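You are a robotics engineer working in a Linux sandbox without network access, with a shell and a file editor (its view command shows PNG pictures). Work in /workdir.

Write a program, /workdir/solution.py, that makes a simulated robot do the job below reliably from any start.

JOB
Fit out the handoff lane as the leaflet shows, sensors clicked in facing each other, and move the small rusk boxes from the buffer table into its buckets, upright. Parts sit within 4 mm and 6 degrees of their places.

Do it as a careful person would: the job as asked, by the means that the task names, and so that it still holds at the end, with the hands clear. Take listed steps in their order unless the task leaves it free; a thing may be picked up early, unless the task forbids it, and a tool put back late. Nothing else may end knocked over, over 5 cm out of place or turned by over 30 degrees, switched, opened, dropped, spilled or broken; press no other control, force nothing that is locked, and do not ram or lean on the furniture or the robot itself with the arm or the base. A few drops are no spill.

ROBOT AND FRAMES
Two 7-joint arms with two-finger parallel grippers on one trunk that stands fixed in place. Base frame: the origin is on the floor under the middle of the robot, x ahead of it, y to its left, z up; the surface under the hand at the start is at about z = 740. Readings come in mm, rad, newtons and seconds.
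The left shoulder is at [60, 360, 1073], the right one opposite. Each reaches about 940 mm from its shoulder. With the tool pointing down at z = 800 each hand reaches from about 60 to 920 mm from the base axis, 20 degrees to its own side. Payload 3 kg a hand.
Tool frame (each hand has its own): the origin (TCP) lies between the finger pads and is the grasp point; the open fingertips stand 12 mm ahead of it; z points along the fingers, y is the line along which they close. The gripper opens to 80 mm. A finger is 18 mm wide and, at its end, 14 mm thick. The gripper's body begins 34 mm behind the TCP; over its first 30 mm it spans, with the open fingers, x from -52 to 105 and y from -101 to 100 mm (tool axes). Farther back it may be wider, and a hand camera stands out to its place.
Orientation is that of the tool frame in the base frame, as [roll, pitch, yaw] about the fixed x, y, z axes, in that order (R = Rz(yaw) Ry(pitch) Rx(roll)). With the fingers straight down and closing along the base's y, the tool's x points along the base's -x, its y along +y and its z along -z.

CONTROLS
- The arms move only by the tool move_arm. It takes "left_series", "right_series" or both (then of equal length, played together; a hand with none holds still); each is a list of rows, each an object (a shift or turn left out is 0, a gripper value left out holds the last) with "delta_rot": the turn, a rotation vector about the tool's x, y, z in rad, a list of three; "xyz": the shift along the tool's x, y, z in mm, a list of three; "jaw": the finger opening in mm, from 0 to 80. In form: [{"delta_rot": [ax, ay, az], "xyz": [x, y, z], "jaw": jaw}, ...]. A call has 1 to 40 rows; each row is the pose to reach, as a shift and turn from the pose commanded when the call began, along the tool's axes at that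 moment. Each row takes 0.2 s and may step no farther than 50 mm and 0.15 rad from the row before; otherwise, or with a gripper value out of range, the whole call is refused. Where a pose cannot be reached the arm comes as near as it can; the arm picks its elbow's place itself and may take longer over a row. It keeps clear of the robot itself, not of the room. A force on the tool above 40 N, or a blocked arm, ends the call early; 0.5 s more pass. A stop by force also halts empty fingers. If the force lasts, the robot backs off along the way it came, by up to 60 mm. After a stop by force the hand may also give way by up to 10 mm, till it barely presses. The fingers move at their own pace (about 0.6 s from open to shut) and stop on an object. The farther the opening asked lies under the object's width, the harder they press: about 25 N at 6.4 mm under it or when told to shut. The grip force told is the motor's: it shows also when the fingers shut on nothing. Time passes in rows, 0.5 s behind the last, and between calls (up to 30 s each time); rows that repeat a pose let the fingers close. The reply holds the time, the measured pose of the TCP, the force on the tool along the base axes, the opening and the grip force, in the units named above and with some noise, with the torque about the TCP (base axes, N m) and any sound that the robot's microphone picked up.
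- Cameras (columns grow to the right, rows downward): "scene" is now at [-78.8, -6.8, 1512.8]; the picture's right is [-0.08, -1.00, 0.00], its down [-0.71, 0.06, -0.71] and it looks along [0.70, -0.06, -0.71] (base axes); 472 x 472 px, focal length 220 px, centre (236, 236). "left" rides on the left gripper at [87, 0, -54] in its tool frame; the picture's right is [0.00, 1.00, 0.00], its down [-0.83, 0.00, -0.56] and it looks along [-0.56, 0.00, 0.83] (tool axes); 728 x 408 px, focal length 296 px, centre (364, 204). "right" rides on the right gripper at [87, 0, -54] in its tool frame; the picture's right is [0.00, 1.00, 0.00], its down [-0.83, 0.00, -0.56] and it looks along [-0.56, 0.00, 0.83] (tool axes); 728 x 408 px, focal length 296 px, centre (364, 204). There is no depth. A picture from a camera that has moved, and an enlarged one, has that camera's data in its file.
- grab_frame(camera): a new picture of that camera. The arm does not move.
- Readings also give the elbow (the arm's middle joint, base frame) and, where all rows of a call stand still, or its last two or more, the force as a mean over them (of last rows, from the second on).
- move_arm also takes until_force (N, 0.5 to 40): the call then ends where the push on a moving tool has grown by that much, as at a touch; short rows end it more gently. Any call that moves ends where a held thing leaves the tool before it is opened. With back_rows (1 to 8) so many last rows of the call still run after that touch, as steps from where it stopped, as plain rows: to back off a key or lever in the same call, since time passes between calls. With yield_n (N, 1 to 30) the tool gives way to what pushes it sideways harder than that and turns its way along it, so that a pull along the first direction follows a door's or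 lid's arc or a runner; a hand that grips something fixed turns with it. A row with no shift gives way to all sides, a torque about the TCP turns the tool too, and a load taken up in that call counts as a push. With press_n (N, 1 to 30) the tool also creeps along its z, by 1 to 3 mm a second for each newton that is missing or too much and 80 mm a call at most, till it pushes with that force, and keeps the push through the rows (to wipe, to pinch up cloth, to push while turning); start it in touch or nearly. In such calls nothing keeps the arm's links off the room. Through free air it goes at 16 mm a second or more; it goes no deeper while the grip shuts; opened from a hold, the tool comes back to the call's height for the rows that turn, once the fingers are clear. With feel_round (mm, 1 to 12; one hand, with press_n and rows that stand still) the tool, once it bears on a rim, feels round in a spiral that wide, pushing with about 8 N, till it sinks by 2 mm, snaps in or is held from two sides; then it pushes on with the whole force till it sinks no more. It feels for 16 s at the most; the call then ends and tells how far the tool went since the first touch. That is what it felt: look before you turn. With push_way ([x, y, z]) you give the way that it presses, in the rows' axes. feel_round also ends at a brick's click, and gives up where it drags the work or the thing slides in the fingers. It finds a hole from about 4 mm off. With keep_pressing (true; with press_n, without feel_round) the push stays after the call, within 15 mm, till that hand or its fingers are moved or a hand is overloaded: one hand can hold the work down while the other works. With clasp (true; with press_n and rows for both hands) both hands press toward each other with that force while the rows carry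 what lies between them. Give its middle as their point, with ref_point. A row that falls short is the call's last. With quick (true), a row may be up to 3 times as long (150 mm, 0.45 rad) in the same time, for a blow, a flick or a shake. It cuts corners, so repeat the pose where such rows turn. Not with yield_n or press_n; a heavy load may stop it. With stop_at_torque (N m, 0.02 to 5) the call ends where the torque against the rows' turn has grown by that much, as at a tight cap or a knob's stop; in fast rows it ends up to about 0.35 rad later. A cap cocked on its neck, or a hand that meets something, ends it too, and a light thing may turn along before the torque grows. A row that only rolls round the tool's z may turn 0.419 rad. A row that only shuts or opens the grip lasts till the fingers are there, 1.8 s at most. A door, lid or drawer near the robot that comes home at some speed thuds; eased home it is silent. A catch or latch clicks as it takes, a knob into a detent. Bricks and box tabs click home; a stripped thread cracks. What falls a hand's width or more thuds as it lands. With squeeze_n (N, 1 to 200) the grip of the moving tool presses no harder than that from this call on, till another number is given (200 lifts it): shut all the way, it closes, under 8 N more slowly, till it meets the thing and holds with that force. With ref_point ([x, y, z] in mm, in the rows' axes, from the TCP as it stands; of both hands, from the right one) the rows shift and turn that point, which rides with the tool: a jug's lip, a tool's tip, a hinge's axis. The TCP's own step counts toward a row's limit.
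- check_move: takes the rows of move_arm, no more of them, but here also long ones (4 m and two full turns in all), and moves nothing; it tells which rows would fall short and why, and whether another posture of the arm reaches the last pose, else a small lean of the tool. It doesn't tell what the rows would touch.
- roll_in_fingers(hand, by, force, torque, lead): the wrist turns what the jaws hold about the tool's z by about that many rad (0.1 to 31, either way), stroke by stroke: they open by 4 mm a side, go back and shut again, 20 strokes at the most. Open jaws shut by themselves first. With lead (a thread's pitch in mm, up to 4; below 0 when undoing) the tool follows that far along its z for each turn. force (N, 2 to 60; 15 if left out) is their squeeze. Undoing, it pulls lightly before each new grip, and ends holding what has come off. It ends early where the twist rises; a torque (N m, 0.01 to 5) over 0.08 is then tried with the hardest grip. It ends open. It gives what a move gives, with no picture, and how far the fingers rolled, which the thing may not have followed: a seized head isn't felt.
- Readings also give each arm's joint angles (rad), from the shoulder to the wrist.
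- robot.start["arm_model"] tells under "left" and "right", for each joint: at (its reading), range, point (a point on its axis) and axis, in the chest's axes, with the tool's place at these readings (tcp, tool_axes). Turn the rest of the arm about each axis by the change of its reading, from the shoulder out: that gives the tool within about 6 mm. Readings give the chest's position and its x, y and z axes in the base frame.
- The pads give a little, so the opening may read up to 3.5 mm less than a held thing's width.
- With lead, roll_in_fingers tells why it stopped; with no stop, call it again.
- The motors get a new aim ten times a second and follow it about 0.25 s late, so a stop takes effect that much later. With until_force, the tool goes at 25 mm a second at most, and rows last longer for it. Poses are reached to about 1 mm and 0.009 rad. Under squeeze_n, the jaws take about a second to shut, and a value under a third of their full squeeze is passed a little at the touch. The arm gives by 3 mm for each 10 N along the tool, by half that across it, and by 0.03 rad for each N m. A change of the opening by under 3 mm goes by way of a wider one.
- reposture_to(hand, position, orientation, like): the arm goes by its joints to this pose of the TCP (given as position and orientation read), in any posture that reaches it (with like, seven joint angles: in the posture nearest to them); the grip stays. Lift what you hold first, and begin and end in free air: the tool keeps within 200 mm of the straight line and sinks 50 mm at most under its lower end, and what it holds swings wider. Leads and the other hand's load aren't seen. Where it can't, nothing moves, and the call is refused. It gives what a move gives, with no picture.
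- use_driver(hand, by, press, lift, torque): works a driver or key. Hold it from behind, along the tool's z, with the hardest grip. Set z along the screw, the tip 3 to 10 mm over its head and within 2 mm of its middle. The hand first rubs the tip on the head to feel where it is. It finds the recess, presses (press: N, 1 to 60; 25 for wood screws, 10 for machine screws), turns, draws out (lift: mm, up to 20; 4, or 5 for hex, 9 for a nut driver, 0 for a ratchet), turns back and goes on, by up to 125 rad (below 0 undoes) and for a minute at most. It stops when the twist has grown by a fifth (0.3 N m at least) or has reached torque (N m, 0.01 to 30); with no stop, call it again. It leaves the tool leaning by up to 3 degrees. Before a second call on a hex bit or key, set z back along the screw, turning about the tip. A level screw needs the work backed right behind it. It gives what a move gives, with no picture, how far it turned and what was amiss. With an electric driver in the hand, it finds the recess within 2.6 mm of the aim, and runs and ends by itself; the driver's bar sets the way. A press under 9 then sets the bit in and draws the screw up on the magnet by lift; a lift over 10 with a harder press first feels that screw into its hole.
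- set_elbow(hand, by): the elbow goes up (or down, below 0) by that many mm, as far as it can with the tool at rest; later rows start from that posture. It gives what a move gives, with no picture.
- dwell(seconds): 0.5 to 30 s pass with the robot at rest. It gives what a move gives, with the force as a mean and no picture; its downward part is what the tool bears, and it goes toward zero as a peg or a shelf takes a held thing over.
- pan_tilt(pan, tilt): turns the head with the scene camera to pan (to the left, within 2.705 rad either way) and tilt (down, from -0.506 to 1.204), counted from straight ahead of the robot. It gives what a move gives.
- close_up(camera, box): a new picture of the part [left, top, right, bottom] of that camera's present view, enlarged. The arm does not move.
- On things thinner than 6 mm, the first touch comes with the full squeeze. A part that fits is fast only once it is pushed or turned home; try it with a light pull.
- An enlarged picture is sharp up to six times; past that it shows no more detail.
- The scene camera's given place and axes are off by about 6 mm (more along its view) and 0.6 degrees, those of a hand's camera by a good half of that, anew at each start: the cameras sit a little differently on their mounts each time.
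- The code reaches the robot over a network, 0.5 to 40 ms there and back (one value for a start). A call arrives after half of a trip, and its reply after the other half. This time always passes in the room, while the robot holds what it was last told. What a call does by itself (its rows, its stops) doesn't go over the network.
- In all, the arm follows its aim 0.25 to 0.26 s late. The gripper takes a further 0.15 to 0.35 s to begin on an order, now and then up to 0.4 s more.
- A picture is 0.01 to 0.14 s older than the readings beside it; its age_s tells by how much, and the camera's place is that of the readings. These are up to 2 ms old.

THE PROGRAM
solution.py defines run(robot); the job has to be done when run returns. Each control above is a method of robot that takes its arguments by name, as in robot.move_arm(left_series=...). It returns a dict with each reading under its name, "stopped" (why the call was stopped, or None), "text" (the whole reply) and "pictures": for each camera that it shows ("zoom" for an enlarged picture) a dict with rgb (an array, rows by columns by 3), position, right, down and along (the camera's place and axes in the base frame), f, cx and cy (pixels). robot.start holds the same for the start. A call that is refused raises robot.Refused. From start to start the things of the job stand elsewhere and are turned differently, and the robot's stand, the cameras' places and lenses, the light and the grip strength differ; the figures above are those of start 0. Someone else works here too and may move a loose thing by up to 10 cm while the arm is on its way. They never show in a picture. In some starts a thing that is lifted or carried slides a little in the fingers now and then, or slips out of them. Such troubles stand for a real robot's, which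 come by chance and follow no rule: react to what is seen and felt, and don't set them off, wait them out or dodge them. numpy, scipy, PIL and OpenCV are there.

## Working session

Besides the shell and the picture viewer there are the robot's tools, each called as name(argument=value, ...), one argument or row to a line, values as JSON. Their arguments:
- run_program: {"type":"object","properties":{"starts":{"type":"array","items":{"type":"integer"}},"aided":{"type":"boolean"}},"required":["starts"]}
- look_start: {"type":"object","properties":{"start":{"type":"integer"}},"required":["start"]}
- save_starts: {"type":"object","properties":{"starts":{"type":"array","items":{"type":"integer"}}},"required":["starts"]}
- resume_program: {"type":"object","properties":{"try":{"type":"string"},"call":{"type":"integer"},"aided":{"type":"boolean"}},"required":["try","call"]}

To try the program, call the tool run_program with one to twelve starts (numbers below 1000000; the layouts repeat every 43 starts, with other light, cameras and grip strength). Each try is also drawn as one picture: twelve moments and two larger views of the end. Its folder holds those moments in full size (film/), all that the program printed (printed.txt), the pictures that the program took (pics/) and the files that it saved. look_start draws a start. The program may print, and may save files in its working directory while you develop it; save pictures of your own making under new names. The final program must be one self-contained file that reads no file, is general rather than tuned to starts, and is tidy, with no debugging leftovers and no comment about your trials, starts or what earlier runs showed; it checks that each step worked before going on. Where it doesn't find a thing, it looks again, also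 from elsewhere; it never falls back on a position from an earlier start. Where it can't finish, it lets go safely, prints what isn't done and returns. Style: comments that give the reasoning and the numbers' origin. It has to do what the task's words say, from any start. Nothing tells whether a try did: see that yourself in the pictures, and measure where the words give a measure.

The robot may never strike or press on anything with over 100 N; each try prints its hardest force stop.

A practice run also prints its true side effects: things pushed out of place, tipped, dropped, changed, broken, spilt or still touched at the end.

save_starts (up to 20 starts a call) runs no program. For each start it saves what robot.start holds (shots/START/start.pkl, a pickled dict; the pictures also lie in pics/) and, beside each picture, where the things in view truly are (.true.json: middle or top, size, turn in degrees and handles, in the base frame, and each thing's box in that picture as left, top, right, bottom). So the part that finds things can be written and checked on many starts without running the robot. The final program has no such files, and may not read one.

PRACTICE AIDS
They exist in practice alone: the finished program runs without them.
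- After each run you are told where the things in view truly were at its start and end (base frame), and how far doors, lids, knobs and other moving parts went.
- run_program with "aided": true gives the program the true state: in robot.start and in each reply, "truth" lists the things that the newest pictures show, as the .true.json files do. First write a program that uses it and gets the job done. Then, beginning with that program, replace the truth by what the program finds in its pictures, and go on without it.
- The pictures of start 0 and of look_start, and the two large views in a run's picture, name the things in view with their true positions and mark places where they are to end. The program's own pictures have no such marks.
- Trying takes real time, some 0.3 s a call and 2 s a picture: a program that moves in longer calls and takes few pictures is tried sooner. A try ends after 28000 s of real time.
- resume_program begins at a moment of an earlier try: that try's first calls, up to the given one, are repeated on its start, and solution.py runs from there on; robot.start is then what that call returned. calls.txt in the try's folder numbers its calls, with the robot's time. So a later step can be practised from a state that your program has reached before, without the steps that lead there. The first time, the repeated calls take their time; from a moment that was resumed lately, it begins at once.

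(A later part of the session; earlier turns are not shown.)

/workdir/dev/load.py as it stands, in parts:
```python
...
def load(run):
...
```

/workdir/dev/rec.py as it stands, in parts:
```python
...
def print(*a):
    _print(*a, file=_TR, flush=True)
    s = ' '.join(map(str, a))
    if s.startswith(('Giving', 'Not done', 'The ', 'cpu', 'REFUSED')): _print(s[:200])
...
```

```bash
cd /workdir && sed -n '/^\[271\] ==/,/^\[292\] ==/p' runs/024_start182/trace.txt | cut -c1-220; grep -n -i -E 'snap|click' runs/024_start182/calls.txt | head; cat src/h_handle.py
```

```text
[271] == eye right eye from [ -61.00 -363.00  757.00] to [-117.00  122.00  807.00] cost 9.4 w 22 lean 33 [  1.00 -12.00  51.00]
     [273] fit      eye ev 0.50 [-1.01  0.09  0.06] [  0.01   0.27 -55.18]
     [275] {'until_force': 5.0} err [ 0.34 -0.55  0.84] F [ 0.20  0.10 -0.20] jaw 38.0  
     [276] {'squeeze_n': 200} err [-0.00 -0.10 -0.30] F [ 0.20  0.70 -0.10] jaw 21.4  
     [277] {'until_force': 15.0} err [-0.10  0.20 -0.20] F [-1.00  0.10  0.50] jaw 21.4  z 777.1
     [281] fit hand eye ev 0.74 [-0.30 -0.57 -1.86] [ 6.33 -9.01 -2.21]
     [281] fit hand eye ev 0.43 [ 0.71 -0.47 -2.72] [ 0.46 -6.47 -2.46]
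     [283] trim 1 [-0.37  0.23  0.01] [-2.87  1.48  0.51]
     [284] {'until_force': 10.0} err [-0.20  0.00 14.11] F [ 0.20  1.10  0.10] jaw 21.4 ['stopped in row 6 (right hand): touch'] z 820.1
     [285] {'press_n': 10.0, 'feel_round': 3} err [ -4.10  -2.60 -11.30] F [ 0.70  0.20  1.00] jaw 21.4 ['the right tool went since the first touch: [-3.9, -2.9, -11.2]', 'stopped in row 6 (right hand): it sank and bears
     [286] {'press_n': 10} err [ 0.00  0.30 -0.20] F [-0.50 -1.50  8.60] jaw 21.4  z 808.7
     [287] {'until_force': 3} err [ 0.10 -0.20 -8.80] F [ 0.90 -0.10  0.80] jaw 21.3 ['stopped in row 7 (right hand): touch'] z 808.9
     [289] {'until_force': 15.0} err [ 0.20 -0.51 -0.50] F [ 0.10  0.10  0.10] jaw 45.6  
     [292] fit      eye ev 0.74 [-0.34 -0.37  0.48] [ 3.43 -1.46  0.51]
[292] == reflector right reflector from [ 106.00 -535.00  741.00] to [-117.00 -122.00  807.00] cost 2.6 w 15 lean 7 [  0.00   0.00  53.00]


# ------------------------------------------------------------------ taking and setting

TOUCH = 5.0   # a push that tells a touch: ten times the force reading's noise
BOX_SQUEEZE = 18.0   # N; a full squeeze may be over 40, which cracks the rusks
GIVE = 0.5    # mm by which arm and pads together give for each newton
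# How far a part may have slid in the fingers, in the tool frame; the pads keep it from
# shifting across them and from turning about any other axis than their own.
IN_HAND = np.array([3.0, 0.7, 3.0, 0.015, 0.08, 0.015])
LET_GO = (1.5, 1.5, 1.5, 0.015, 0.015, 0.02)   # how far it may then settle, in the lane's frame
# Where a part is tried, one after the other, while it meets a rim. Chamfers and feeling round
# help all but the middle box, which has only 1.5 mm of play to each side.
RETRIES = np.outer((0, 1, -1, 2, -2), Y)


def best_opening(cell, part, tool, width):
    """The opening that leaves the fingers as far from the part as from its neighbours."""
    jaws = np.minimum(width + np.arange(OPENING, 26, 2), OPEN)
    room = [min(hand(jaw).gaps_at(tool, cell.known(part)), (jaw - width) / 2) for jaw in jaws]
    return jaws[np.argmax(room)], max(room)


def viewing_jaw(cell, tool, least):
    """Open fingers hide less of a picture, but beside the machine they may have no room."""
    return OPEN if hand(OPEN).gaps_at(tool, cell.known()) > OPENING else least


def way_up(cell, arm):
    """The legs by which the load is lifted: straight up, unless it lies partly under something,
    such as a rail, and has to be drawn out first, level or aslant."""
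    asides = np.vstack([0 * Z] + [reach * COMPASS + rise * Z
                                  for rise in (2, 15, 30) for reach in (8, 16, 24, 32)])
    paths = np.concatenate([asides[:, None] * np.linspace(0, 1, 5)[:, None],
                            asides[:, None] + np.outer(np.arange(6, 70, 6), Z)], axis=1)
    gaps = arm.body().gaps_at(pose(paths) @ arm.tool, cell.known(), 1)
    # It starts in touch with what it lies on; the first way that gets no tighter will do.
    return asides[np.minimum(gaps.min(1), min(gaps[0, 0], 0) - 1.5).argmax()], 20 * Z


def take(cell, move):
    """Looks at a part from just above, as it may have been moved, then grips it."""
    arm, part, grip, width = move.arm, move.part, move.grip, move.width
    tool = part.pose @ grip
    way = WAY_OUT * way_out(part.pose, tool, width)
    part.tried.append(tool)
    lookout = cell.hover(hand(OPEN), pose(way) @ tool, 10)
    cell.travel(arm, lookout, viewing_jaw(cell, lookout, width + OPENING))
    near = [other for other in cell.parts
            if other.loose and other.solids.gaps(hand(OPEN).moved(tool), 90).min() < 90]
    views = [arm.view()]
    for other in near:
        review(cell, views, [other], EVIDENT if other is part else GONE)
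    if any(other.lost for other in near):
        raise Trouble("a part is not where it was")

    tool = part.pose @ grip
    jaw, room = best_opening(cell, part, tool, width)
    if room < LEAST_GAP / 2:
        raise Trouble("no room for the fingers at the %s" % part.kind.name)
    entry = pose(way) @ tool
    arm.move(raised(entry, clear_height(hand(OPEN), entry, cell.known(), 6)), jaw, settle=2)
    arrived = arm.shift([(entry - arm.tool)[:3, 3], -way], 4, TOUCH)
    if arrived:
        arm.grip(0, squeeze_n=BOX_SQUEEZE if part.kind in BOXES.values() else 200)
    # The pads give by 3.5 mm; to get a part out of the way, any hold will do.
    least = SHUT if move.goal is None else max(width - 5, SHUT)
    if not arrived or not least < arm.jaw < width + 2.5:
        part.lost = True
        arm.grip(jaw)
        arm.shift(way, 5, 3 * TOUCH)
        raise Trouble("the fingers %s the %s" % (
            "did not close on" if arrived else "met something near", part.kind.name))
    centring = pose(-Y * (inv(arm.tool) @ tool)[1, 3])   # the closing fingers do that
    arm.load, arm.held_at, part.in_hand = part, arm.jaw, centring @ inv(arm.tool) @ part.pose
    part.fast = False


def lift(cell, arm):
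    """Lifts the load clear. What is caught on something is not forced, but let go again."""
    part = arm.load
    if not arm.shift(way_up(cell, arm), 5, 3 * TOUCH):
        let_go(cell, arm)
        part.lost = True
        raise Trouble("the %s does not come up" % part.kind.name)


def drag(cell, move):
    """Feels for a part's top with a fingertip and drags it. It then has to be looked for."""
    arm, part = move.arm, move.part
    tool = part.pose @ move.grip
    way = WAY_OUT * way_out(part.pose, tool, move.width)
    part.tried.append(tool)
    cell.travel(arm, cell.hover(hand(move.width), pose(way) @ tool, 10), move.width)
    part.lost = True
    if not arm.shift([(tool - arm.tool)[:3, 3] + way, -way, -15 * Z], 3, TOUCH):
        arm.press(1.5 * TOUCH, (move.goal - part.pose)[:3, 3])
    arm.shift(way, 3, 4 * TOUCH)


def measure_load(cell, arm):
    """Measures how the part sits in the fingers."""
    part, kind, tool = arm.load, arm.load.kind, arm.tool
    view = arm.view(kind.solids.moved(tool @ part.in_hand).corners().reshape(-1, 3))
    # A carton gives under the pads: while held it is only as wide as their opening.
    across = abs(part.in_hand[1, :3]).round() * (kind in BOXES.values())
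    scale = 1 + across * (arm.jaw / (2 * kind.core.halves[0]) - 1)
    # A wider search finds a long slide; as it is less exact, it has to be clearly better.
    near, wide = (fit(kind, tool @ part.in_hand, [view], spread, cell.known(), tool, scale)
                  for spread in (IN_HAND, IN_HAND * (3, 1, 3, 1, 3, 1)))
    at, evidence, _ = wide if wide.evidence > near.evidence + 0.05 else near
    if evidence < EVIDENT:
        raise Trouble("the %s is not in the fingers as it was" % kind.name)
    part.in_hand = inv(tool) @ at


def height_over(arm, goal):
    return (arm.tool @ arm.load.in_hand)[2, 3] - goal[2, 3]


def least_fall(cell, arm, goal):
    """How far above the goal the load must be let go, as it now sits in the fingers."""
    falls = np.arange(max(falls_for(arm.load.kind)) + 1)
    tools = raised(goal, falls) @ inv(arm.load.in_hand)
    gaps = hand(arm.held_at, OPENING).gaps_at(tools, cell.known(), LEAST_GAP)
    if gaps.max() < 0 or np.isinf(arm.strain(tools[:1], ease=0.4)[0]):
        raise Trouble("the %s has slid too far in the fingers" % arm.load.kind.name)
    return falls[np.argmax(gaps >= gaps.max() - 0.5)]


def line_up(cell, arm, goal, offset):
    """Brings the load over a pose, measures it there, and lines it up at this offset, so low
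    that it would just clear the rims if it were 5 mm off. Returns where it is to be let go."""
    part = arm.load
    ample = Solids(part.kind.solids.poses, part.kind.solids.halves + (5, 5, 0))
    entry = pose(offset) @ raised(goal, clear_height(ample, goal, cell.known(), 1.5))
    cell.travel(arm, cell.hover(arm.body(), entry @ inv(part.in_hand)))
    measure_load(cell, arm)
    end = raised(goal, least_fall(cell, arm, goal))
    arm.move(entry @ inv(part.in_hand), settle=2)
    arm.trim(entry @ inv(part.in_hand), part.in_hand[:3, 3])
    return end


def click_in(arm, goal):
    """Presses a sensor home, harder each time, until a light pull no longer lifts it."""
    for force in (10, 20, 30):
        arm.press(force)
        arm.shift((GIVE * force + 4) * Z, 0.6, 3)
        if height_over(arm, goal) < 2:
            arm.load.fast = True
            break


def let_go(cell, arm):
    """Opens the fingers and takes them out and up."""
    part, tool = arm.load, arm.tool
    part.pose = tool @ part.in_hand
    jaw, _ = best_opening(cell, part, tool, arm.held_at)
    arm.load = part.in_hand = None
    arm.grip(jaw)
    way = way_out(part.pose, tool, arm.held_at)
    arm.shift(way * (12 if way[2] > 0.99 else WAY_OUT), 3, 3 * TOUCH)
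    arm.move(cell.hover(hand(OPEN), pose(WAY_OUT * way) @ tool, 10))
    arm.move(arm.tool, viewing_jaw(cell, arm.tool, jaw), settle=2)


def set_down(cell, arm, goal, place=None):
    """Brings the part in the hand to a pose, under a force guard, and lets go."""
    kind = arm.load.kind
    lead_in = place.lead_in if place else np.zeros(3)
    on_pins = place is not None and kind not in BOXES.values()
    for retry in RETRIES:
        end = line_up(cell, arm, goal, lead_in + retry)
        # Slowly over the rim and at the end, as a stop takes effect 0.25 s late. Under the rim
        # it slides home, and by a quarter more, so that a box is sure to reach its wall.
        height = height_over(arm, end)
        depths = np.r_[np.arange(1.5, min(height - 1, 7), 1.5), np.arange(9, height - 2, 3.5),
                       height + np.array([-1, 0, 1])]
        slides = np.outer(ramp(depths, 8, 20), 1.25 * lead_in)
        arm.play(pose(-slides - np.outer(depths, Z)) @ arm.tool, until_force=2 * TOUCH)
        if on_pins and height_over(arm, end) > 1.5:
            arm.press(2 * TOUCH, feel_round=3)
        if place and place.clicks and height_over(arm, end) < TENON / 2:
            click_in(arm, goal)
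        if height_over(arm, end) < 2.5:
            return let_go(cell, arm)
        arm.shift((height - height_over(arm, end) + 2 * TOUCH * GIVE) * Z, 3, 4 * TOUCH)
    for other in cell.parts:   # the boxes next to the place have to be measured again
        beside = other.place and kind.solids.gaps_at(goal, other.solids) < 5
        if beside and other.kind in BOXES.values():
            other.lost, other.place = True, None
    raise Trouble("the %s does not go in" % kind.name)


def check(cell, arm, part, goal):
    """Looks at a part that was just let go."""
    at, evidence, _ = fit(part.kind, goal, [arm.view()], LET_GO, cell.known(part))
    if evidence < EVIDENT:
        part.lost = True
        raise Trouble("the %s is not where it was let go" % part.kind.name)
    part.pose = at


def empty_hand(cell, arm):
    """Puts the load down by feel, the way up that it is: on a spare spot, or where the hand is
    if it cannot get there. It then has to be looked for."""
    part, grip = arm.load, inv(arm.load.in_hand)
    up = (arm.tool @ part.in_hand)[2, :3]
    rest = max(part.kind.rests, key=lambda rest: rest[2, :3] @ up)
    try:
        spots = spare_poses(part.kind, [rest], cell.known())
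        costs = tool_costs([arm], spots, grip, np.full(len(spots), arm.held_at), cell.known())
        cell.travel(arm, cell.hover(arm.body(), spots[costs.argmin()] @ grip))
    except Trouble as trouble:
        print("No spare spot reached:", trouble)
    if arm.load:
        arm.shift(-(height_over(arm, raised(rest, BENCH)) + 15) * Z, 3, TOUCH)
        let_go(cell, arm)
        part.lost = True
```

```bash
cd /workdir && grep -E '^\s+\[(284|285|286|287|304|305|306|307)\]' runs/024_start182/trace.txt; ls runs/024_start182; cat dev/snaps.py; cat dev/x4.py | head -80
```

```text
     [284] {'until_force': 10.0} err [-0.20  0.00 14.11] F [ 0.20  1.10  0.10] jaw 21.4 ['stopped in row 6 (right hand): touch'] z 820.1
     [285] {'press_n': 10.0, 'feel_round': 3} err [ -4.10  -2.60 -11.30] F [ 0.70  0.20  1.00] jaw 21.4 ['the right tool went since the first touch: [-3.9, -2.9, -11.2]', 'stopped in row 6 (right hand): it sank and bears again, or is held from two sides; the commanded pose is now the measured one'] z 808.9
     [286] {'press_n': 10} err [ 0.00  0.30 -0.20] F [-0.50 -1.50  8.60] jaw 21.4  z 808.7
     [287] {'until_force': 3} err [ 0.10 -0.20 -8.80] F [ 0.90 -0.10  0.80] jaw 21.3 ['stopped in row 7 (right hand): touch'] z 808.9
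     [304] {'until_force': 10.0} err [-0.80 -0.20  2.19] F [-2.30 -0.10  4.50] jaw 14.9 ['heard: snap'] z 808.2
     [305] {'press_n': 10} err [ 0.00  0.10  0.00] F [-10.80  -2.60  14.20] jaw 15.0  z 808.2
     [306] {'until_force': 3} err [-0.10  0.00 -9.00] F [-4.70 -1.40  3.50] jaw 15.0 ['stopped in row 1 (right hand): touch'] z 808.2
calls.txt
film
film.png
log.pkl
map.pkl
pics
printed.txt
snaps.pkl
solution.py
trace.txt
import glob,pickle,collections,sys,re
tot=collections.Counter(); sounds=collections.Counter()
for d in sorted(glob.glob('/workdir/runs/'+sys.argv[1])):
    try: log=pickle.load(open(d+'/log.pkl','rb')); tr=open(d+'/trace.txt').read()
    except Exception: continue
    if 'fitted out' not in tr or log[1][0]=='skipped': continue
    H=[(i,l) for i,(n,k,o) in enumerate(log) for l in o.get('text','').split('\n') if l.startswith('heard')]
    for _,l in H: sounds[l]+=1
    n=sum(l.count('snap') for _,l in H); tot[n]+=1
    if n!=2: print(d.split('/')[-1],[(i,l) for i,l in H if 'snap' in l])
print(tot,sounds)
_R = None; _ALL = [False]
def _wrap(name, show):
    f = globals()[name]
    def g(*a, **k):
        r = f(*a, **k); show(r, *a, **k); return r
    globals()[name] = g
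def _n(): return '[%d]' % (len(_R.log) - 1)
def _plan(m, cell, place):
    g = m.grip; _R.snap(cell)
    print(_n(), '==', place.name, m.arm.side, m.part.kind.name, 'from', m.part.pose[:3, 3].round(), 'to', 'DRAG' if m.drags else '', 'aside' if m.goal is None else m.goal[:3, 3].round(), 'cost %.1f w %.0f lean %.0f' % (m.cost, m.width or 0, np.degrees(lean_of(m.part.pose @ g))), g[:3, 3].round())
_wrap('plan', _plan)
def _fit(r, kind, guess, views, spread, others, tool=None, scale=1.0):
    if len(views) == 1 or _ALL[0]:
        P = pose(apply(guess, kind.middle)) if tool is None else tool
        d = inv(P) @ r[0] @ inv(guess) @ P
        print('    ', _n(), 'fit', 'hand' if tool is not None else '    ', kind.name, 'ev %.2f' % r[1], d[:3, 3], turn_of(d) * 1e3)
        _R.note(**{'fit%d' % len(_R.log[-1][2].get('note', {})): (kind.name, guess, r[0], r[1], views[0].camera)})
_wrap('fit', _fit)
_play = Arm.play
def _playp(s, tools, jaw=None, **o):
    ok = _play(s, tools, jaw, **o)
    txt = [l[:200] for l in s.readings['text'].split('\n') if not l.startswith(('left_', 'right_', 'left joints', 'right joints', 'time', 'chest', 'head'))]; txt = [l.replace('the force on the tool changed by as much as was asked; the commanded pose now lies on the row\'s line, as far along as the tool got', 'touch') for l in txt]
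    if o or txt or not ok or jaw == 0:
        print('    ', _n(), {k: v for k, v in o.items() if k != 'push_way'}, 'err', s.tool[:3, 3] - tools[-1][:3, 3], 'F', s.force.round(1), 'jaw', s.jaw, txt or '', 'z %.1f' % (s.tool @ s.load.in_hand)[2, 3] if s.load else '')
    return ok
Arm.play = _playp
_trim = Arm.trim
def _trimp(s, tool, point):
    n = len(_R.log); _trim(s, tool, point)
    print('    ', _n(), 'trim', len(_R.log) - n, apply(s.tool, point) - apply(tool, point), turn_of(s.tool @ inv(tool)) * 1e3)
Arm.trim = _trimp
_run, _prepare, _review, _search = run, prepare, review, search_round
def prepare(cell):
    _R.restore(cell) if _SNAP else _prepare(cell)
    _R.snap(cell); print(_n(), 'prepared; lane', cell.left.lane[:2, 3], 'lost', [p.kind.name for p in cell.parts if p.lost]); _R.cell = cell
def review(cell, views, parts, *a):
    was = [p for p in parts if not p.lost]; _review(cell, views, parts, *a)
    for p in was:
        if p.lost: print('    ', _n(), 'review lost', p.kind.name, p.middle.round())
def search_round(cell, x, y, twist):
    lost = [p for p in cell.parts if p.lost]; _R.snap(cell)
    print(_n(), '?? search', round(x), round(y), [p.kind.name for p in lost]); _search(cell, x, y, twist); _R.snap(cell)
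    for p in cell.parts:
        if p in lost or p.lost: print('   ', _n(), '??', p.kind.name, 'LOST' if p.lost else 'at %s up %s' % (p.middle.round(), p.pose[:3, 2]))
def _ex(r, cell, p): print('    ', _n(), 'examined', p.kind.name, 'LOST' if p.lost else '', p.middle.round(), p.pose[:3, 2])
_wrap('examine', _ex)
_work = work
def work(cell):
    try: _work(cell)
    except Trouble: raise
    except Exception: print(_tb.format_exc()); _print('EXC', _tb.format_exc()[-60:].strip()); raise
for _m in ('raise_elbow', 'unwind'):
    def _w(s, f=getattr(Arm, _m), m=_m):
        q = np.array(s.readings[s.side + '_joint angles']); t = s.tool; f(s)
        print('    ', _n(), 'ELBOW', m, s.side, q, '->', np.array(s.readings[s.side + '_joint angles']), 'moved', (s.tool - t)[:3, 3], s.readings['text'][:0])
    setattr(Arm, _m, _w)
def run(robot):
    global _R
    robot = _R = Recorder(robot)
    try:
        _run(robot)
    except Exception:
        _tb.print_exc(); print(_tb.format_exc())
    robot.dump()
```

```bash
cd /workdir && python - <<'E'
import pickle
log=pickle.load(open('runs/024_start182/log.pkl','rb'))
for i in range(283,290):
    n,k,o=log[i]
    print(i,n,{a:b for a,b in k.items() if 'series' not in a})
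    print('   ',[l for l in o.get('text','').split('\n') if l.startswith(('right_pos','right_contact','heard','stopped','time','right_grip'))])
E
ls runs/024_start182/film; grep -n -E 'fit +eye' runs/024_start182/trace.txt | tail -3; tail -5 runs/024_start182/trace.txt
```

```text
283 move_arm {}
    ['time: 495.4', 'right_position: [586.8, 71.9, 873.9]', 'right_contact_force: [-0.6, 0.0, -0.1]', 'right_grip_width: 21.4']
284 move_arm {'until_force': 10.0}
    ['time: 497.1', 'right_position: [586.6, 71.9, 871.0]', 'right_contact_force: [0.2, 1.1, 0.1]', 'right_grip_width: 21.4', "stopped in row 6 (right hand): the force on the tool changed by as much as was asked; the commanded pose now lies on the row's line, as far along as the tool got"]
285 move_arm {'press_n': 10.0, 'push_way': [-0.8679203628474035, -0.006751309027139722, 0.4966574912162821], 'feel_round': 3}
    ['time: 505.6', 'right_position: [582.5, 69.3, 859.7]', 'right_contact_force: [0.7, 0.2, 1.0]', 'right_grip_width: 21.4', 'stopped in row 6 (right hand): it sank and bears again, or is held from two sides; the commanded pose is now the measured one']
286 move_arm {'press_n': 10, 'push_way': [-0.8713759941227115, 0.01549727719346063, 0.4903709935000696]}
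    ['time: 507.3', 'right_position: [582.5, 69.6, 859.5]', 'right_contact_force: [-0.5, -1.5, 8.6]', 'right_grip_width: 21.4']
287 move_arm {'until_force': 3}
    ['time: 509.3', 'right_position: [582.6, 69.4, 859.7]', 'right_contact_force: [0.9, -0.1, 0.8]', 'right_grip_width: 21.3', "stopped in row 7 (right hand): the force on the tool changed by as much as was asked; the commanded pose now lies on the row's line, as far along as the tool got"]
288 move_arm {}
    ['time: 510.4', 'right_position: [582.6, 69.4, 859.6]', 'right_contact_force: [0.2, 0.0, -1.1]', 'right_grip_width: 45.6']
289 move_arm {'until_force': 15.0}
    ['time: 511.8', 'right_position: [582.8, 68.7, 871.1]', 'right_contact_force: [0.1, 0.1, 0.1]', 'right_grip_width: 45.6']
00_0s.png
01_40s.png
02_87s.png
03_159s.png
04_227s.png
05_320s.png
06_445s.png
07_616s.png
08_807s.png
09_1000s.png
10_1173s.png
11_1352s.png
103:     [248] fit      eye ev 0.82 [-0.37  0.36  0.32] [-0.70  0.16 -3.62]
113:     [273] fit      eye ev 0.50 [-1.01  0.09  0.06] [  0.01   0.27 -55.18]
125:     [292] fit      eye ev 0.74 [-0.34 -0.37  0.48] [ 3.43 -1.46  0.51]
     [717] {'until_force': 15.0} err [-0.08  0.20  0.00] F [ 0.70 -0.20 -0.10] jaw 56.7  
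     [720] fit      red box ev 0.95 [-0.01  0.01 -0.20] [-1.32  1.12  1.29]
     [728] fit      reflector ev 0.67 [-0.44 -0.07  0.23] [-0.03  0.45  3.22]
The lane is fitted out and filled.
cpu 125 wall 1294
```

View /workdir/runs/024_start182/film.png

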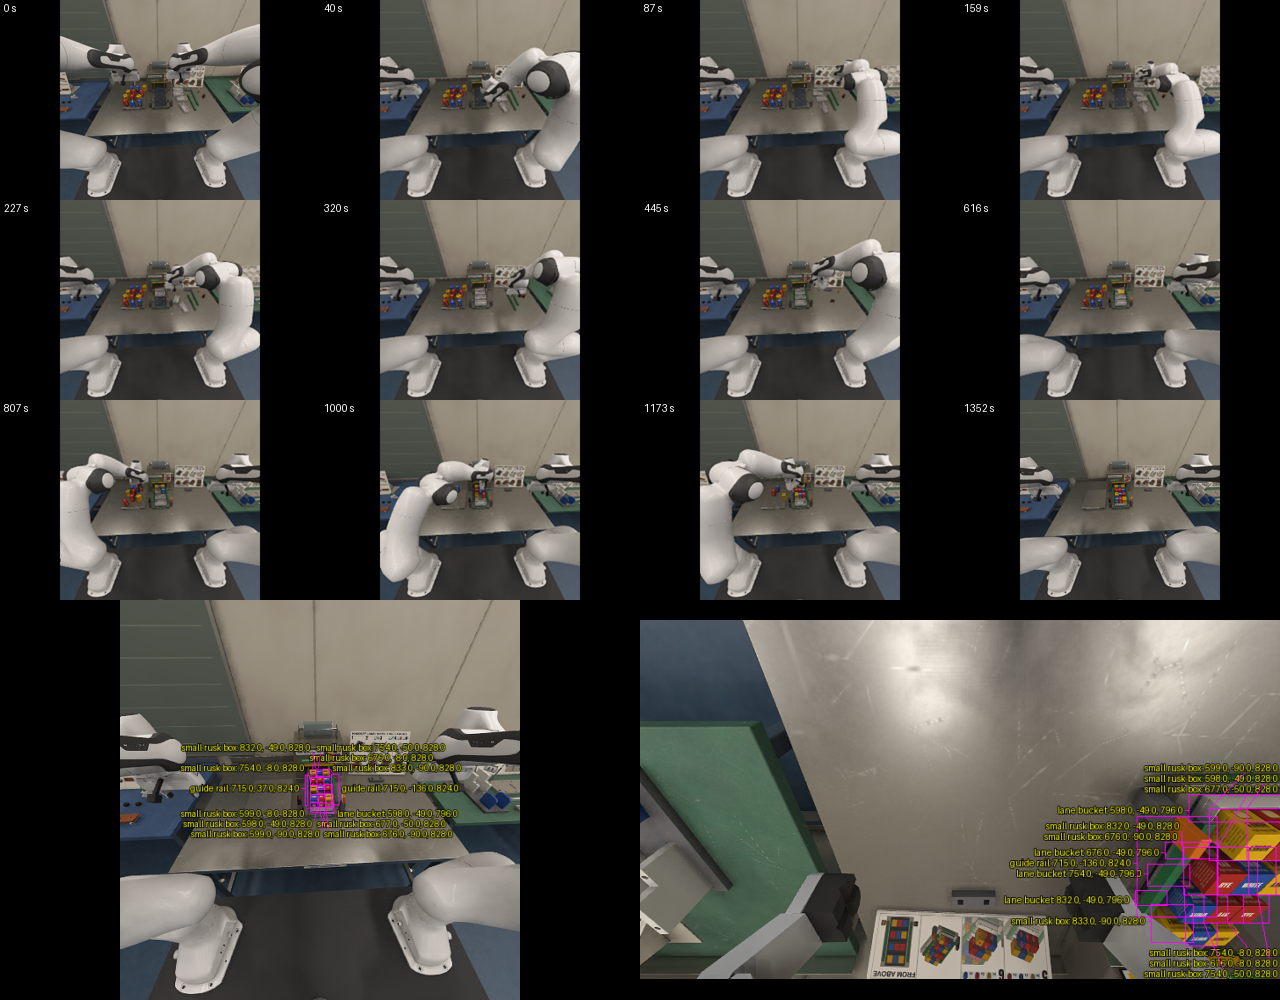

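```bash
cd /workdir && cat src/d_arm.py
```

```text
# ------------------------------------------------------------------------------- arms

DOWN = pose(turn=Y * np.pi)   # fingers down, closing along y, the camera on the near side
# Link lengths, from robot.start["arm_model"]: shoulder to elbow, elbow to wrist, the wrist's
# offset from the tool's axis and its distance behind the TCP; and the angle by which the
# forearm's axis points below the line from elbow to wrist.
UPPER_ARM, FOREARM, WRIST_OFFSET, WRIST_BACK, FOREARM_KINK = 326.6, 392.8, 88.0, 207.0, 0.212
ROW_SHIFT, ROW_TURN = 45.0, 0.135   # a tenth under what one row may step
LINK = Solids(pose(), (55, 55, 55))   # holds a piece of the forearm
SHUT = 1.5   # empty fingers read 0.3 at most, the thinnest wall 3
AIM_SHIFT, AIM_TURN = 1.0, np.radians(0.5)   # the steps in which the arm aims, along the base axes


class Trouble(Exception):
    """A step did not work; the text says how."""


def aimed(position, heading=0.0, pitch=0.0):
    """A tool pose with this heading; a pitch above 0 swings the fingers back from it."""
    return pose(position, np.multiply.outer(heading, Z)) @ DOWN @ pose(
        turn=np.multiply.outer(pitch, Y))


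def lean_of(tools):
    """The angle between the fingers and straight down."""
    return np.arccos(np.clip(-tools[..., 2, 2], -1, 1))


class Arm:
    """One arm with its hand camera. `readings` is the latest reply, shared by both arms."""

    def __init__(self, robot, side, readings):
        self.robot, self.side, self.readings = robot, side, readings
        model = robot.start["arm_model"][side]
        self.shoulder = np.add(robot.start["chest position"], model["point"][0])
        low, high = model["range"][6]
        self.mid_roll = (low + high) / 2 * (1 if side == "left" else -1)   # mirrored joints
        self.max_roll = (high - low) / 2
        # The idle hand waits high up beside its shoulder, and the other arm keeps out of there.
        self.waiting = aimed(self.shoulder + (370, 200 * np.sign(self.shoulder[1]), -10))
        self.others_room = Solids(pose(self.waiting[:3, 3] * (1, -1, 1) + 150 * Z), (130, 220, 200))
        self.lane = pose()      # the lane's frame in this arm's readings
        self.mount = CAMERA     # the camera in the tool frame
        self.gains = 1.0        # by which the camera's red, green and blue are balanced
        self.load = None        # the part that it holds
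        self.held_at = 0.0      # the opening at which it gripped that part
        self.hindered = False   # whether its last move fell short

    @property
    def tool(self):
        turn = Rotation.from_euler("xyz", self.readings[self.side + "_orientation"])
        return inv(self.lane) @ pose(self.readings[self.side + "_position"], turn.as_rotvec())

    @property
    def jaw(self):
        return self.readings[self.side + "_grip_width"]

    @property
    def force(self):
        return np.array(self.readings[self.side + "_contact_force"]) @ self.lane[:3, :3]

    @property
    def twist(self):
        """The upper arm's turn about its own axis; it is 0 while the elbow is upright."""
        return abs(self.readings[self.side + "_joint angles"][2])

    def body(self):
        """The hand and its load, in the tool frame."""
        load = self.load.kind.solids.moved(self.load.in_hand) if self.load else NOTHING
        return hand(self.jaw) + load

    def posture(self, tools):
        """Spare reach, wrist bend, wrist roll and points on the forearm (in the base frame) at
        these poses, with the elbow upright.

        The wrist lies off the tool's axis on the forearm's side, and the forearm's direction
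        follows from the wrist's place; a few rounds settle the two.
        """
        tools = self.lane @ tools
        along = tools[..., :3, 2]
        flange = tools[..., :3, 3] - WRIST_BACK * along - self.shoulder
        outward = forearm = unit(flange * (1, 1, 0))
        for _ in range(5):
            offset = unit(forearm - dot(forearm, along)[..., None] * along)
            wrist = flange - WRIST_OFFSET * offset
            span = norm(wrist, axis=-1)
            cosine = (span ** 2 + FOREARM ** 2 - UPPER_ARM ** 2) / (2 * span * FOREARM)
            dip = np.arccos(np.clip(cosine, -1, 1)) + FOREARM_KINK - np.arcsin(wrist[..., 2] / span)
            forearm = unit(wrist * (1, 1, 0)) * np.cos(dip)[..., None] - Z * np.sin(dip)[..., None]
        bend = np.arccos(dot(forearm, along)) * (dot(offset, outward) > 0.2)
        ahead = -tools[..., :3, 0]
        roll = np.arctan2(dot(np.cross(ahead, offset), along), dot(offset, ahead))
        # The elbow is at its stop at a span of 230; the flange meets the other shoulder at 190.
        apart = norm((flange + 2 * self.shoulder * Y)[..., :2], axis=-1)
        spare = np.minimum.reduce([UPPER_ARM + FOREARM - span, span - 230, apart - 210])
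        links = self.shoulder + wrist - np.multiply.outer((0, 100, 200), forearm)
        return spare, bend, wrapped(roll, self.mid_roll), links

    def strain(self, tools, ease=1.0):
        """A cost for each pose: infinite near the end of reach, a straight wrist or the
        wrist's stops, and growing toward them; infinite too where the forearm would come near
        the machine or the other hand. A smaller `ease` narrows those margins."""
        spare, bend, roll, links = self.posture(tools)
        room = LINK.gaps_at(pose(links), MACHINE.moved(self.lane) + self.others_room).min(0)
        slack = self.max_roll - abs(roll - self.mid_roll)
        cost = ramp(spare, 30, 0) + ramp(bend, 0.7, 0.3) + ramp(slack, 0.6, 0.2) + abs(roll) / 20
        margin = np.minimum.reduce([spare / 6, bend / 0.35, slack / 0.25, room / 15])
        return np.where(margin > ease, cost, np.inf)

    def coordinates(self, tool):
        """Position, heading and lean, with the heading counted the way the wrist can turn."""
        turn = tool @ inv(DOWN)
        heading = np.arctan2(turn[1, 0] - turn[0, 1], turn[0, 0] + turn[1, 1])
        lean = turn_of(pose(turn=-Z * heading) @ turn)
        outward = tool[:3, 3] - apply(inv(self.lane), self.shoulder)
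        expected = np.arctan2(outward[1], outward[0]) + self.posture(tool)[2]
        return np.r_[tool[:3, 3], wrapped(heading, expected), lean[:2]]

    def path(self, start, end, step=ROW_SHIFT):
        """Rows from one pose to another, with a soft start and stop.

        Heading and lean change apart, so a part that is upright at both ends stays so.
        """
        start, end = self.coordinates(start), self.coordinates(end)
        way = end - start
        count = int(np.ceil(max(norm(way[:3]) / step, (abs(way[3]) + norm(way[4:])) / ROW_TURN)))
        steps = np.r_[0.3, 0.7, np.ones(count - 2), 0.7, 0.3] if count > 1 else np.ones(2)
        rows = start + np.outer(np.cumsum(steps) / steps.sum(), way)
        leans = np.c_[rows[:, 4:], np.zeros(len(rows))]
        return pose(rows[:, :3], np.outer(rows[:, 3], Z)) @ pose(turn=leans) @ DOWN

    def raise_elbow(self):
        self.readings.update(self.robot.set_elbow(hand=self.side, by=150))

    def unwind(self):
        """Goes by the joints to the same tool pose in a posture like that at the start."""
        where = {key: self.readings[self.side + "_" + key] for key in ("position", "orientation")}
        like = self.robot.start[self.side + "_joint angles"]
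        self.readings.update(self.robot.reposture_to(hand=self.side, like=like, **where))

    def play(self, tools, jaw=None, **options):
        """Moves through these poses; tells whether it got to the last one without a stop.

        The rows count from the measured pose, so each call takes out the last one's error.
        """
        for first in range(0, len(tools), 40):
            start, stretch = self.tool, np.array(tools[first:first + 40])
            rows = [{"xyz": step[:3, 3].tolist(), "delta_rot": turn_of(step).tolist()}
                    for step in inv(start) @ stretch]
            if jaw is not None:
                rows[0]["jaw"] = float(np.clip(jaw, 0, OPEN))
            self.readings.update(self.robot.move_arm(**{self.side + "_series": rows}, **options))
            if self.load and ("left the tool" in str(self.readings["stopped"])
                              or self.jaw < max(SHUT, self.held_at / 2)):
                # Either sign comes late, so it fell some way back along the path.
                part, back = self.load, (start - self.tool)[:3, 3]
                part.pose = pose(unit(back) * min(norm(back) / 2, 100)) @ self.tool @ part.in_hand
                self.load, part.in_hand, part.lost = None, None, True
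                raise Trouble("the %s has slipped out" % part.kind.name)
            if self.readings["stopped"] or norm((self.tool - stretch[-1])[:3, 3]) > 10:
                return False
        return True

    def move(self, tool, jaw=None, settle=0):
        """Moves to a pose, and rests there for `settle` rows: the wrist creeps for a moment."""
        self.hindered = not self.play([*self.path(self.tool, tool), *[tool] * settle], jaw)
        if self.hindered:
            raise Trouble("the %s arm fell short (%s)" % (self.side, self.readings["stopped"]))

    def grip(self, jaw, **options):
        """Opens or shuts the fingers on the spot; such a row lasts till they are there."""
        self.play([self.tool], jaw, **options)

    def shift(self, legs, step, force):
        """Goes straight by a vector, or by several in turn, in rows of `step`, until a push of
        `force` at most."""
        legs = np.atleast_2d(legs)
        counts = np.ceil(norm(legs, axis=1) / step).astype(int)
        rows = np.repeat(legs / np.maximum(counts, 1)[:, None], counts, axis=0)
        return self.play(pose(rows.cumsum(0)) @ self.tool, until_force=force)

    def press(self, force, slide=0 * X, **options):
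        """Presses straight down with this force, and then slides by a vector, in rows of 4."""
        tool, count = self.tool, int(np.ceil(norm(slide) / 4))
        rows = pose(np.outer(np.r_[np.zeros(5), np.linspace(0, 1, count + 1)], slide)) @ tool
        self.play(rows, press_n=force, push_way=(-tool[2, :3]).tolist(), **options)

    def trim(self, tool, point):
        """Corrects the pose by whole steps of the aim, so that this point of the tool frame
        comes as near as it can to where `tool` puts it. Finer corrections only dither."""
        def whole(error, step):
            return np.fix(error / step + 0.4 * np.sign(error)) * step

        for _ in range(3):
            now, wanted = self.lane @ self.tool, self.lane @ tool
            turn = whole(turn_of(wanted @ inv(now)), AIM_TURN)
            turned = pose(now[:3, 3], turn) @ pose(-now[:3, 3]) @ now
            shift = whole(apply(wanted, point) - apply(turned, point), AIM_SHIFT)
            if not turn.any() and not shift[:2].any():
                break
            self.play([inv(self.lane) @ pose(shift) @ turned] * 3)

    def view(self, points=None):
        """A picture from the hand camera, enlarged about these points if any are given."""
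        tool = self.tool
        camera = tool @ self.mount
        if points is None:
            picture = self.robot.grab_frame(camera=self.side)["pictures"][self.side]
        else:
            lens = View(self.robot.start["pictures"][self.side], camera)
            pixels = np.clip(lens.pixels(points), 0, lens.size)
            # With a margin of 15 pixels; less than a fifth of the picture would gain nothing.
            share = ((np.ptp(pixels, axis=0) + 30) / lens.size).max()
            half = lens.size / 2 * np.clip(share, 0.2, 1)
            middle = np.clip((pixels.min(0) + pixels.max(0)) / 2, half, lens.size - half)
            box = np.round(np.r_[middle - half, middle + half]).astype(int).tolist()
            picture = self.robot.close_up(camera=self.side, box=box)["pictures"]["zoom"]
        return View(picture, camera, fingers(self.jaw).moved(tool), self.gains)
```

```bash
cd /workdir && for d in runs/045_* runs/046_*; do echo $d; grep -B3 -E "\{'until_force': 3\}" $d/trace.txt | grep -v -E 'fit|trim|^--' | sed -e "s/the commanded pose is now the measured one//" -e 's/(right hand)//' -e 's/(left hand)//' | cut -c1-200; done | head -120
```

```text
runs/045_start22
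     [333] {'until_force': 10.0} err [-0.80 -0.00  1.34] F [-4.30 -1.60  4.20] jaw 21.7 ['heard: snap'] z 807.3
     [334] {'press_n': 10} err [ 0.00  0.00  0.00] F [-4.90 -4.50  9.20] jaw 21.7  z 807.3
     [335] {'until_force': 3} err [ 0.00  0.00 -9.00] F [-3.70 -0.40  0.50] jaw 21.7 ['stopped in row 6 : touch'] z 807.3
     [352] {'until_force': 10.0} err [-0.20  0.30  1.46] F [ 1.10  0.30  0.00] jaw 15.3 ['heard: snap', 'stopped in row 9 : touch'] z 807.5
     [353] {'press_n': 10} err [ 0.10  0.00  0.00] F [-4.40  0.70  8.50] jaw 15.3  z 807.5
     [354] {'until_force': 3} err [ 0.00  0.00 -8.90] F [ 0.20  0.90  0.30] jaw 15.3 ['stopped in row 2 : touch'] z 807.6
runs/045_start23
     [234] {'until_force': 10.0} err [ 0.60 -0.00  1.89] F [ 2.80  3.70  3.50] jaw 29.8 ['heard: snap'] z 807.9
     [235] {'press_n': 10} err [ 0.10 -0.00  0.00] F [ 1.10  4.80  9.10] jaw 29.8  z 807.9
     [236] {'until_force': 3} err [ 0.00  0.00 -9.00] F [ 0.70  1.30  0.50] jaw 29.8 ['stopped in row 5 : touch'] z 807.9
     [254] {'until_force': 10.0} err [-0.40 -0.20  3.28] F [ 1.10  1.00 -1.60] jaw 15.1 ['heard: snap', 'stopped in row 8 : touch'] z 809.3
     [255] {'press_n': 10.0, 'feel_round': 3} err [-0.00 -0.10 -0.10] F [-0.50  1.70 -0.60] jaw 15.1 ['the right tool went since the first touch: [0.0, -0.1, -0.1]', 'stopped in row 6 : it sank and be
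     [256] {'press_n': 10} err [ 0.00  0.10  0.00] F [-2.80 -1.00  9.80] jaw 15.1  z 809.2
     [257] {'until_force': 3} err [-0.00 -0.10 -9.00] F [ 1.00  1.10  0.20] jaw 15.1 ['stopped in row 6 : touch'] z 809.2
     [258] {'press_n': 20} err [ 0.10  0.10  0.00] F [-7.40 -3.20 20.70] jaw 15.1  z 809.2
     [259] {'until_force': 3} err [ -0.10   0.00 -14.00] F [-0.30  0.50  1.00] jaw 15.1 ['stopped in row 3 : touch'] z 809.2
     [260] {'press_n': 30} err [ 0.10 -0.00 -0.10] F [-9.70 -3.10 28.90] jaw 15.1  z 809.1
     [261] {'until_force': 3} err [  0.00   0.00 -19.00] F [-2.00 -0.60  4.60] jaw 15.1 ['stopped in row 3 : touch'] z 809.1
runs/045_start24
     [321] {'until_force': 10.0} err [ 0.20  0.50  1.74] F [ 1.10  1.20  4.80] jaw 21.6 ['heard: snap'] z 807.7
     [322] {'press_n': 10} err [ 0.00  0.00  0.00] F [ 2.00 -2.40 11.00] jaw 21.6  z 807.7
     [323] {'until_force': 3} err [ 0.00  0.00 -9.00] F [-0.20 -0.20 -1.20] jaw 21.6 ['stopped in row 12 : touch'] z 807.7
     [388] {'until_force': 10.0} err [ 0.20 -0.30  1.55] F [-1.20 -1.40  1.40] jaw 14.7 ['heard: snap'] z 807.5
     [389] {'press_n': 10} err [ 0.00  0.00  0.00] F [-3.40 -2.20  9.40] jaw 14.7  z 807.5
     [390] {'until_force': 3} err [ 0.00  0.00 -9.00] F [-0.00 -0.40 -0.10] jaw 14.7 ['stopped in row 9 : touch'] z 807.5
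runs/045_start25
     [260] {'until_force': 10.0} err [ 0.60 -0.70  2.23] F [-1.20 -2.00  4.70] jaw 29.6 ['heard: snap'] z 808.2
     [261] {'press_n': 10} err [ 0.00  0.00 -0.10] F [-1.40 -1.80  8.50] jaw 29.6  z 808.1
     [262] {'until_force': 3} err [ 0.00  0.00 -9.00] F [ 0.50 -0.00  0.10] jaw 29.6 ['stopped in row 1 : touch'] z 808.1
     [280] {'until_force': 10.0} err [ 0.10  0.40  2.26] F [ 0.40  1.00 -2.30] jaw 35.6 ['heard: snap', 'stopped in row 9 : touch'] z 808.3
     [281] {'press_n': 10} err [ 0.10 -0.00  0.00] F [-4.70 -3.10  9.60] jaw 35.6  z 808.3
     [282] {'until_force': 3} err [-0.10  0.00 -9.00] F [ 0.20 -1.30  0.70] jaw 35.6 ['stopped in row 7 : touch'] z 808.3
runs/045_start26
     [318] {'until_force': 10.0} err [ 0.50 -0.60  2.33] F [ 0.90 -1.10  4.00] jaw 29.6 ['heard: snap'] z 808.3
     [319] {'press_n': 10} err [ 0.00  0.00  0.00] F [-0.80 -3.80 10.10] jaw 29.6  z 808.3
     [320] {'until_force': 3} err [ 0.00  0.00 -9.00] F [ 1.30 -0.40 -1.30] jaw 29.6 ['stopped in row 1 : touch'] z 808.3
     [360] {'until_force': 10.0} err [ 0.50 -0.10 14.86] F [ 0.20  0.90 -0.10] jaw 15.0 ['stopped in row 6 : touch'] z 820.8
     [361] {'press_n': 10.0, 'feel_round': 3} err [ -1.20   0.40 -11.80] F [ 0.20 -0.40  1.20] jaw 15.0 ['the left tool went since the first touch: [-1.0, 0.7, -1.0]', 'heard: snap', 'stopped in row 6
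     [362] {'press_n': 10} err [ 0.00  0.00 -0.10] F [-1.60  3.40  9.10] jaw 15.0  z 809.1
     [363] {'until_force': 3} err [ 0.00  0.00 -9.00] F [ 0.90 -0.30  0.40] jaw 15.0 ['stopped in row 10 : touch'] z 809.1
     [364] {'press_n': 20} err [ 0.00  0.00  0.00] F [-2.20  3.40 19.20] jaw 15.0  z 809.1
     [365] {'until_force': 3} err [  0.00   0.00 -14.00] F [ 0.60 -3.40  0.10] jaw 15.0 ['stopped in row 14 : touch'] z 809.1
     [366] {'press_n': 30} err [ 0.00 -0.10 -0.10] F [-4.30  5.00 29.50] jaw 15.0  z 809.1
     [367] {'until_force': 3} err [ -0.00   0.10 -19.00] F [-0.80 -1.10  0.90] jaw 15.0 ['stopped in row 3 : touch'] z 809.1
runs/045_start27
     [244] {'until_force': 10.0} err [-0.40 -0.40 13.35] F [-1.80 -0.20  0.60] jaw 19.2 ['stopped in row 6 : touch'] z 819.4
     [245] {'press_n': 10.0, 'feel_round': 3} err [ -0.00   0.50 -11.00] F [ 0.30 -0.20  1.00] jaw 19.2 ['the right tool went since the first touch: [0.3, 0.5, -11.1]', 'heard: snap', 'stopped in row 
     [246] {'press_n': 10} err [ 0.00  0.00 -0.10] F [-0.30 -1.50 10.50] jaw 19.1  z 808.3
     [247] {'until_force': 3} err [ 0.10  0.00 -8.90] F [-0.40  0.30 -0.50] jaw 19.1 ['stopped in row 10 : touch'] z 808.4
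     [266] {'until_force': 10.0} err [-1.20 -0.10  3.03] F [-3.30 -0.80 -0.30] jaw 15.0 ['heard: snap', 'stopped in row 9 : touch'] z 809.0
     [267] {'press_n': 10.0, 'feel_round': 3} err [ 0.00  0.00  0.00] F [-0.50 -0.50 -0.20] jaw 15.0 ['the right tool went since the first touch: [0.0, 0.0, -0.1]', 'stopped in row 6 : it sank and bea
     [268] {'press_n': 10} err [ 0.00  0.00 -0.10] F [-3.50 -1.40 10.00] jaw 15.0  z 808.9
     [269] {'until_force': 3} err [ 0.00  0.00 -9.00] F [-0.90 -0.10  0.60] jaw 15.0 ['stopped in row 9 : touch'] z 808.9
runs/045_start28
     [236] {'until_force': 10.0} err [-0.00  0.30  2.13] F [-2.40 -2.10  0.30] jaw 29.6 ['heard: snap', 'stopped in row 9 : touch'] z 808.1
     [237] {'press_n': 10} err [ 0.00  0.00  0.00] F [-6.70 -5.80  9.90] jaw 29.6  z 808.1
     [238] {'until_force': 3} err [ 0.00  0.00 -9.00] F [-2.50 -1.30 -0.40] jaw 29.6 ['stopped in row 1 : touch'] z 808.1
     [255] {'until_force': 10.0} err [-1.00  0.30  3.25] F [-3.50 -0.60  0.40] jaw 15.1 ['heard: snap', 'stopped in row 9 : touch'] z 809.3
     [256] {'press_n': 10.0, 'feel_round': 3} err [ 0.00  0.00 -0.10] F [ 0.10 -0.20  0.60] jaw 15.1 ['the right tool went since the first touch: [0.0, 0.0, -0.1]', 'stopped in row 6 : it sank and bea
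     [257] {'press_n': 10} err [ 0.00  0.00  0.00] F [-3.40 -2.80  9.90] jaw 15.1  z 809.2
     [258] {'until_force': 3} err [ 0.00  0.00 -9.00] F [ 0.10 -0.30  0.50] jaw 15.1 ['stopped in row 7 : touch'] z 809.2
     [259] {'press_n': 20} err [ 0.10  0.00  0.00] F [-7.90 -4.80 19.80] jaw 15.1  z 809.2
     [260] {'until_force': 3} err [ -0.10  -0.00 -14.00] F [ 0.60 -0.80  0.30] jaw 15.1 ['stopped in row 9 : touch'] z 809.2
     [261] {'press_n': 30} err [ 0.40 -0.10 -0.70] F [-13.10  -6.30  29.20] jaw 15.1  z 808.5
     [262] {'until_force': 3} err [  0.00   0.00 -19.00] F [-1.20 -0.60  1.50] jaw 15.1 ['stopped in row 4 : touch'] z 808.5
runs/045_start29
     [241] {'until_force': 10.0} err [ 0.70 -0.50  1.68] F [-0.70 -0.50  4.90] jaw 29.4 ['heard: snap'] z 807.7
     [242] {'press_n': 10} err [ 0.00  0.00  0.00] F [-2.10 -1.00 10.40] jaw 29.4  z 807.7
     [243] {'until_force': 3} err [ 0.00  0.00 -9.00] F [ 0.70 -0.80 -0.50] jaw 29.4 ['stopped in row 11 : touch'] z 807.7
     [305] {'until_force': 10.0} err [ 0.10  0.90  2.70] F [-3.10  4.30  7.00] jaw 35.4 ['heard: snap'] z 808.7
     [306] {'press_n': 10.0, 'feel_round': 3} err [ 0.00  0.40 -0.10] F [ 0.60  0.70  0.70] jaw 35.4 ['the left tool went since the first touch: [0.1, 0.4, -0.1]', 'stopped in row 6 : it sank and bear
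     [307] {'press_n': 10} err [ 0.10 -0.00  0.10] F [-1.60  0.60 11.00] jaw 35.4  z 808.7
     [308] {'until_force': 3} err [ 0.00  0.00 -9.00] F [ 1.20  1.40 -0.90] jaw 35.4 ['stopped in row 12 : touch'] z 808.7
runs/045_start30
     [224] {'until_force': 10.0} err [-0.20 -0.40  2.02] F [ 3.40  0.90 -1.90] jaw 29.6 ['heard: snap', 'stopped in row 9 : touch'] z 808.0
     [225] {'press_n': 10} err [ 0.10 -0.00  0.00] F [ 0.30 -5.10  9.90] jaw 29.6  z 808.0
     [226] {'until_force': 3} err [ 0.00  0.00 -9.00] F [ 1.00 -1.20  0.40] jaw 29.6 ['stopped in row 1 : touch'] z 808.0
     [245] {'until_force': 10.0} err [-0.30 -0.10  1.89] F [-1.70  0.60  4.00] jaw 35.6 ['heard: snap'] z 807.9
     [246] {'press_n': 10} err [ 0.00  0.00  0.00] F [-2.90  0.90  8.80] jaw 35.6  z 807.9
     [247] {'until_force': 3} err [ 0.00  0.00 -9.00] F [-0.70  0.70  0.30] jaw 35.6 ['stopped in row 8 : touch'] z 807.9
runs/045_start31
     [200] {'until_force': 10.0} err [ 0.00  0.00  2.34] F [-0.30 -1.00  5.60] jaw 22.1 ['heard: snap'] z 808.3
     [201] {'press_n': 10} err [ 0.00  0.00  0.00] F [-1.90 -2.50  8.40] jaw 22.1  z 808.3
     [202] {'until_force': 3} err [ 0.40 -0.10 -9.00] F [ 4.50  1.10 -2.10] jaw 22.1 ['stopped in row 13 : touch'] z 808.3
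     [219] {'until_force': 10.0} err [  0.10   0.40  14.76] F [-0.60 -0.30 -0.10] jaw 15.3 ['stopped in row 6 : touch'] z 820.8
     [220] {'press_n': 10.0, 'feel_round': 3} err [ -1.80  -0.30 -11.60] F [ 1.30 -0.40  0.90] jaw 15.3 ['the right tool went since the first touch: [-1.9, -0.6, -11.5]', 'heard: snap', 'stopped in ro
     [221] {'press_n': 10} err [ 0.00  0.00  0.00] F [-2.60 -2.60 11.50] jaw 15.3  z 809.1
     [222] {'until_force': 3} err [ 0.00  0.00 -9.00] F [-0.90  0.00 -0.60] jaw 15.3 ['stopped in row 12 : touch'] z 809.1
     [223] {'press_n': 20} err [ 0.00  0.00 -0.10] F [-7.90 -3.80 18.30] jaw 15.3  z 809.0
     [224] {'until_force': 3} err [  0.00   0.00 -14.00] F [ 0.00  0.10 -0.50] jaw 15.3 ['stopped in row 20 : touch'] z 809.0
     [225] {'press_n': 30} err [ 0.10 -0.00 -0.20] F [-11.30  -6.80  28.90] jaw 15.4  z 808.8
     [226] {'until_force': 3} err [  0.00   0.00 -19.00] F [-1.30 -0.10  0.70] jaw 15.3 ['stopped in row 1 : touch'] z 808.8
runs/045_start32
     [204] {'until_force': 10.0} err [ 1.00  0.20  1.43] F [-2.00 -4.90  5.30] jaw 29.5 ['heard: snap'] z 807.4
     [205] {'press_n': 10} err [ 0.00  0.00  0.00] F [-3.80 -6.80  9.40] jaw 29.5  z 807.4
     [206] {'until_force': 3} err [ 0.00  0.00 -9.00] F [-4.70 -3.70  1.10] jaw 29.5 ['stopped in row 9 : touch'] z 807.4
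     [224] {'until_force': 10.0} err [-0.60 -0.40  2.45] F [-2.20  0.70 -1.00] jaw 14.9 ['heard: snap', 'stopped in row 9 : touch'] z 808.4
     [225] {'press_n': 10} err [-0.30  0.10 -0.10] F [-14.30   9.10  13.00] jaw 14.9  z 808.3
     [226] {'until_force': 3} err [-0.20 -0.00 -9.00] F [-6.20  4.00  3.00] jaw 14.9 ['stopped in row 1 : touch'] z 808.3
runs/046_start31
     [224] {'until_force': 5.0} err [ 0.29  0.00 -0.86] F [ 0.50 -0.50 -0.20] jaw 54.0  
     [225] {'squeeze_n': 200} err [ 0.60 -0.00  0.80] F [-0.20  1.00  0.00] jaw 29.7  
     [226] {'press_n': 10} err [-0.50 -0.10 -1.60] F [-4.00 -4.30  9.90] jaw 29.7 ['heard: snap'] z 807.0
     [227] {'until_force': 3} err [-0.20  0.00 -9.10] F [-0.80  0.50 -0.70] jaw 29.7 ['stopped in row 3 : touch'] z 806.9
     [266] {'until_force': 5.0} err [ 0.57 -0.06  0.06] F [ 0.00  0.20  0.10] jaw 59.6  
     [267] {'squeeze_n': 200} err [ 0.00  0.00  0.30] F [-0.30 -0.70  1.10] jaw 35.7  
     [268] {'press_n': 10} err [-0.50  0.40 -1.40] F [-2.60 -0.40  9.20] jaw 35.7 ['heard: snap'] z 807.1
     [269] {'until_force': 3} err [-0.00 -0.10 -9.00] F [-0.80 -0.30 -0.70] jaw 35.7 ['stopped in row 13 : touch'] z 807.1
```

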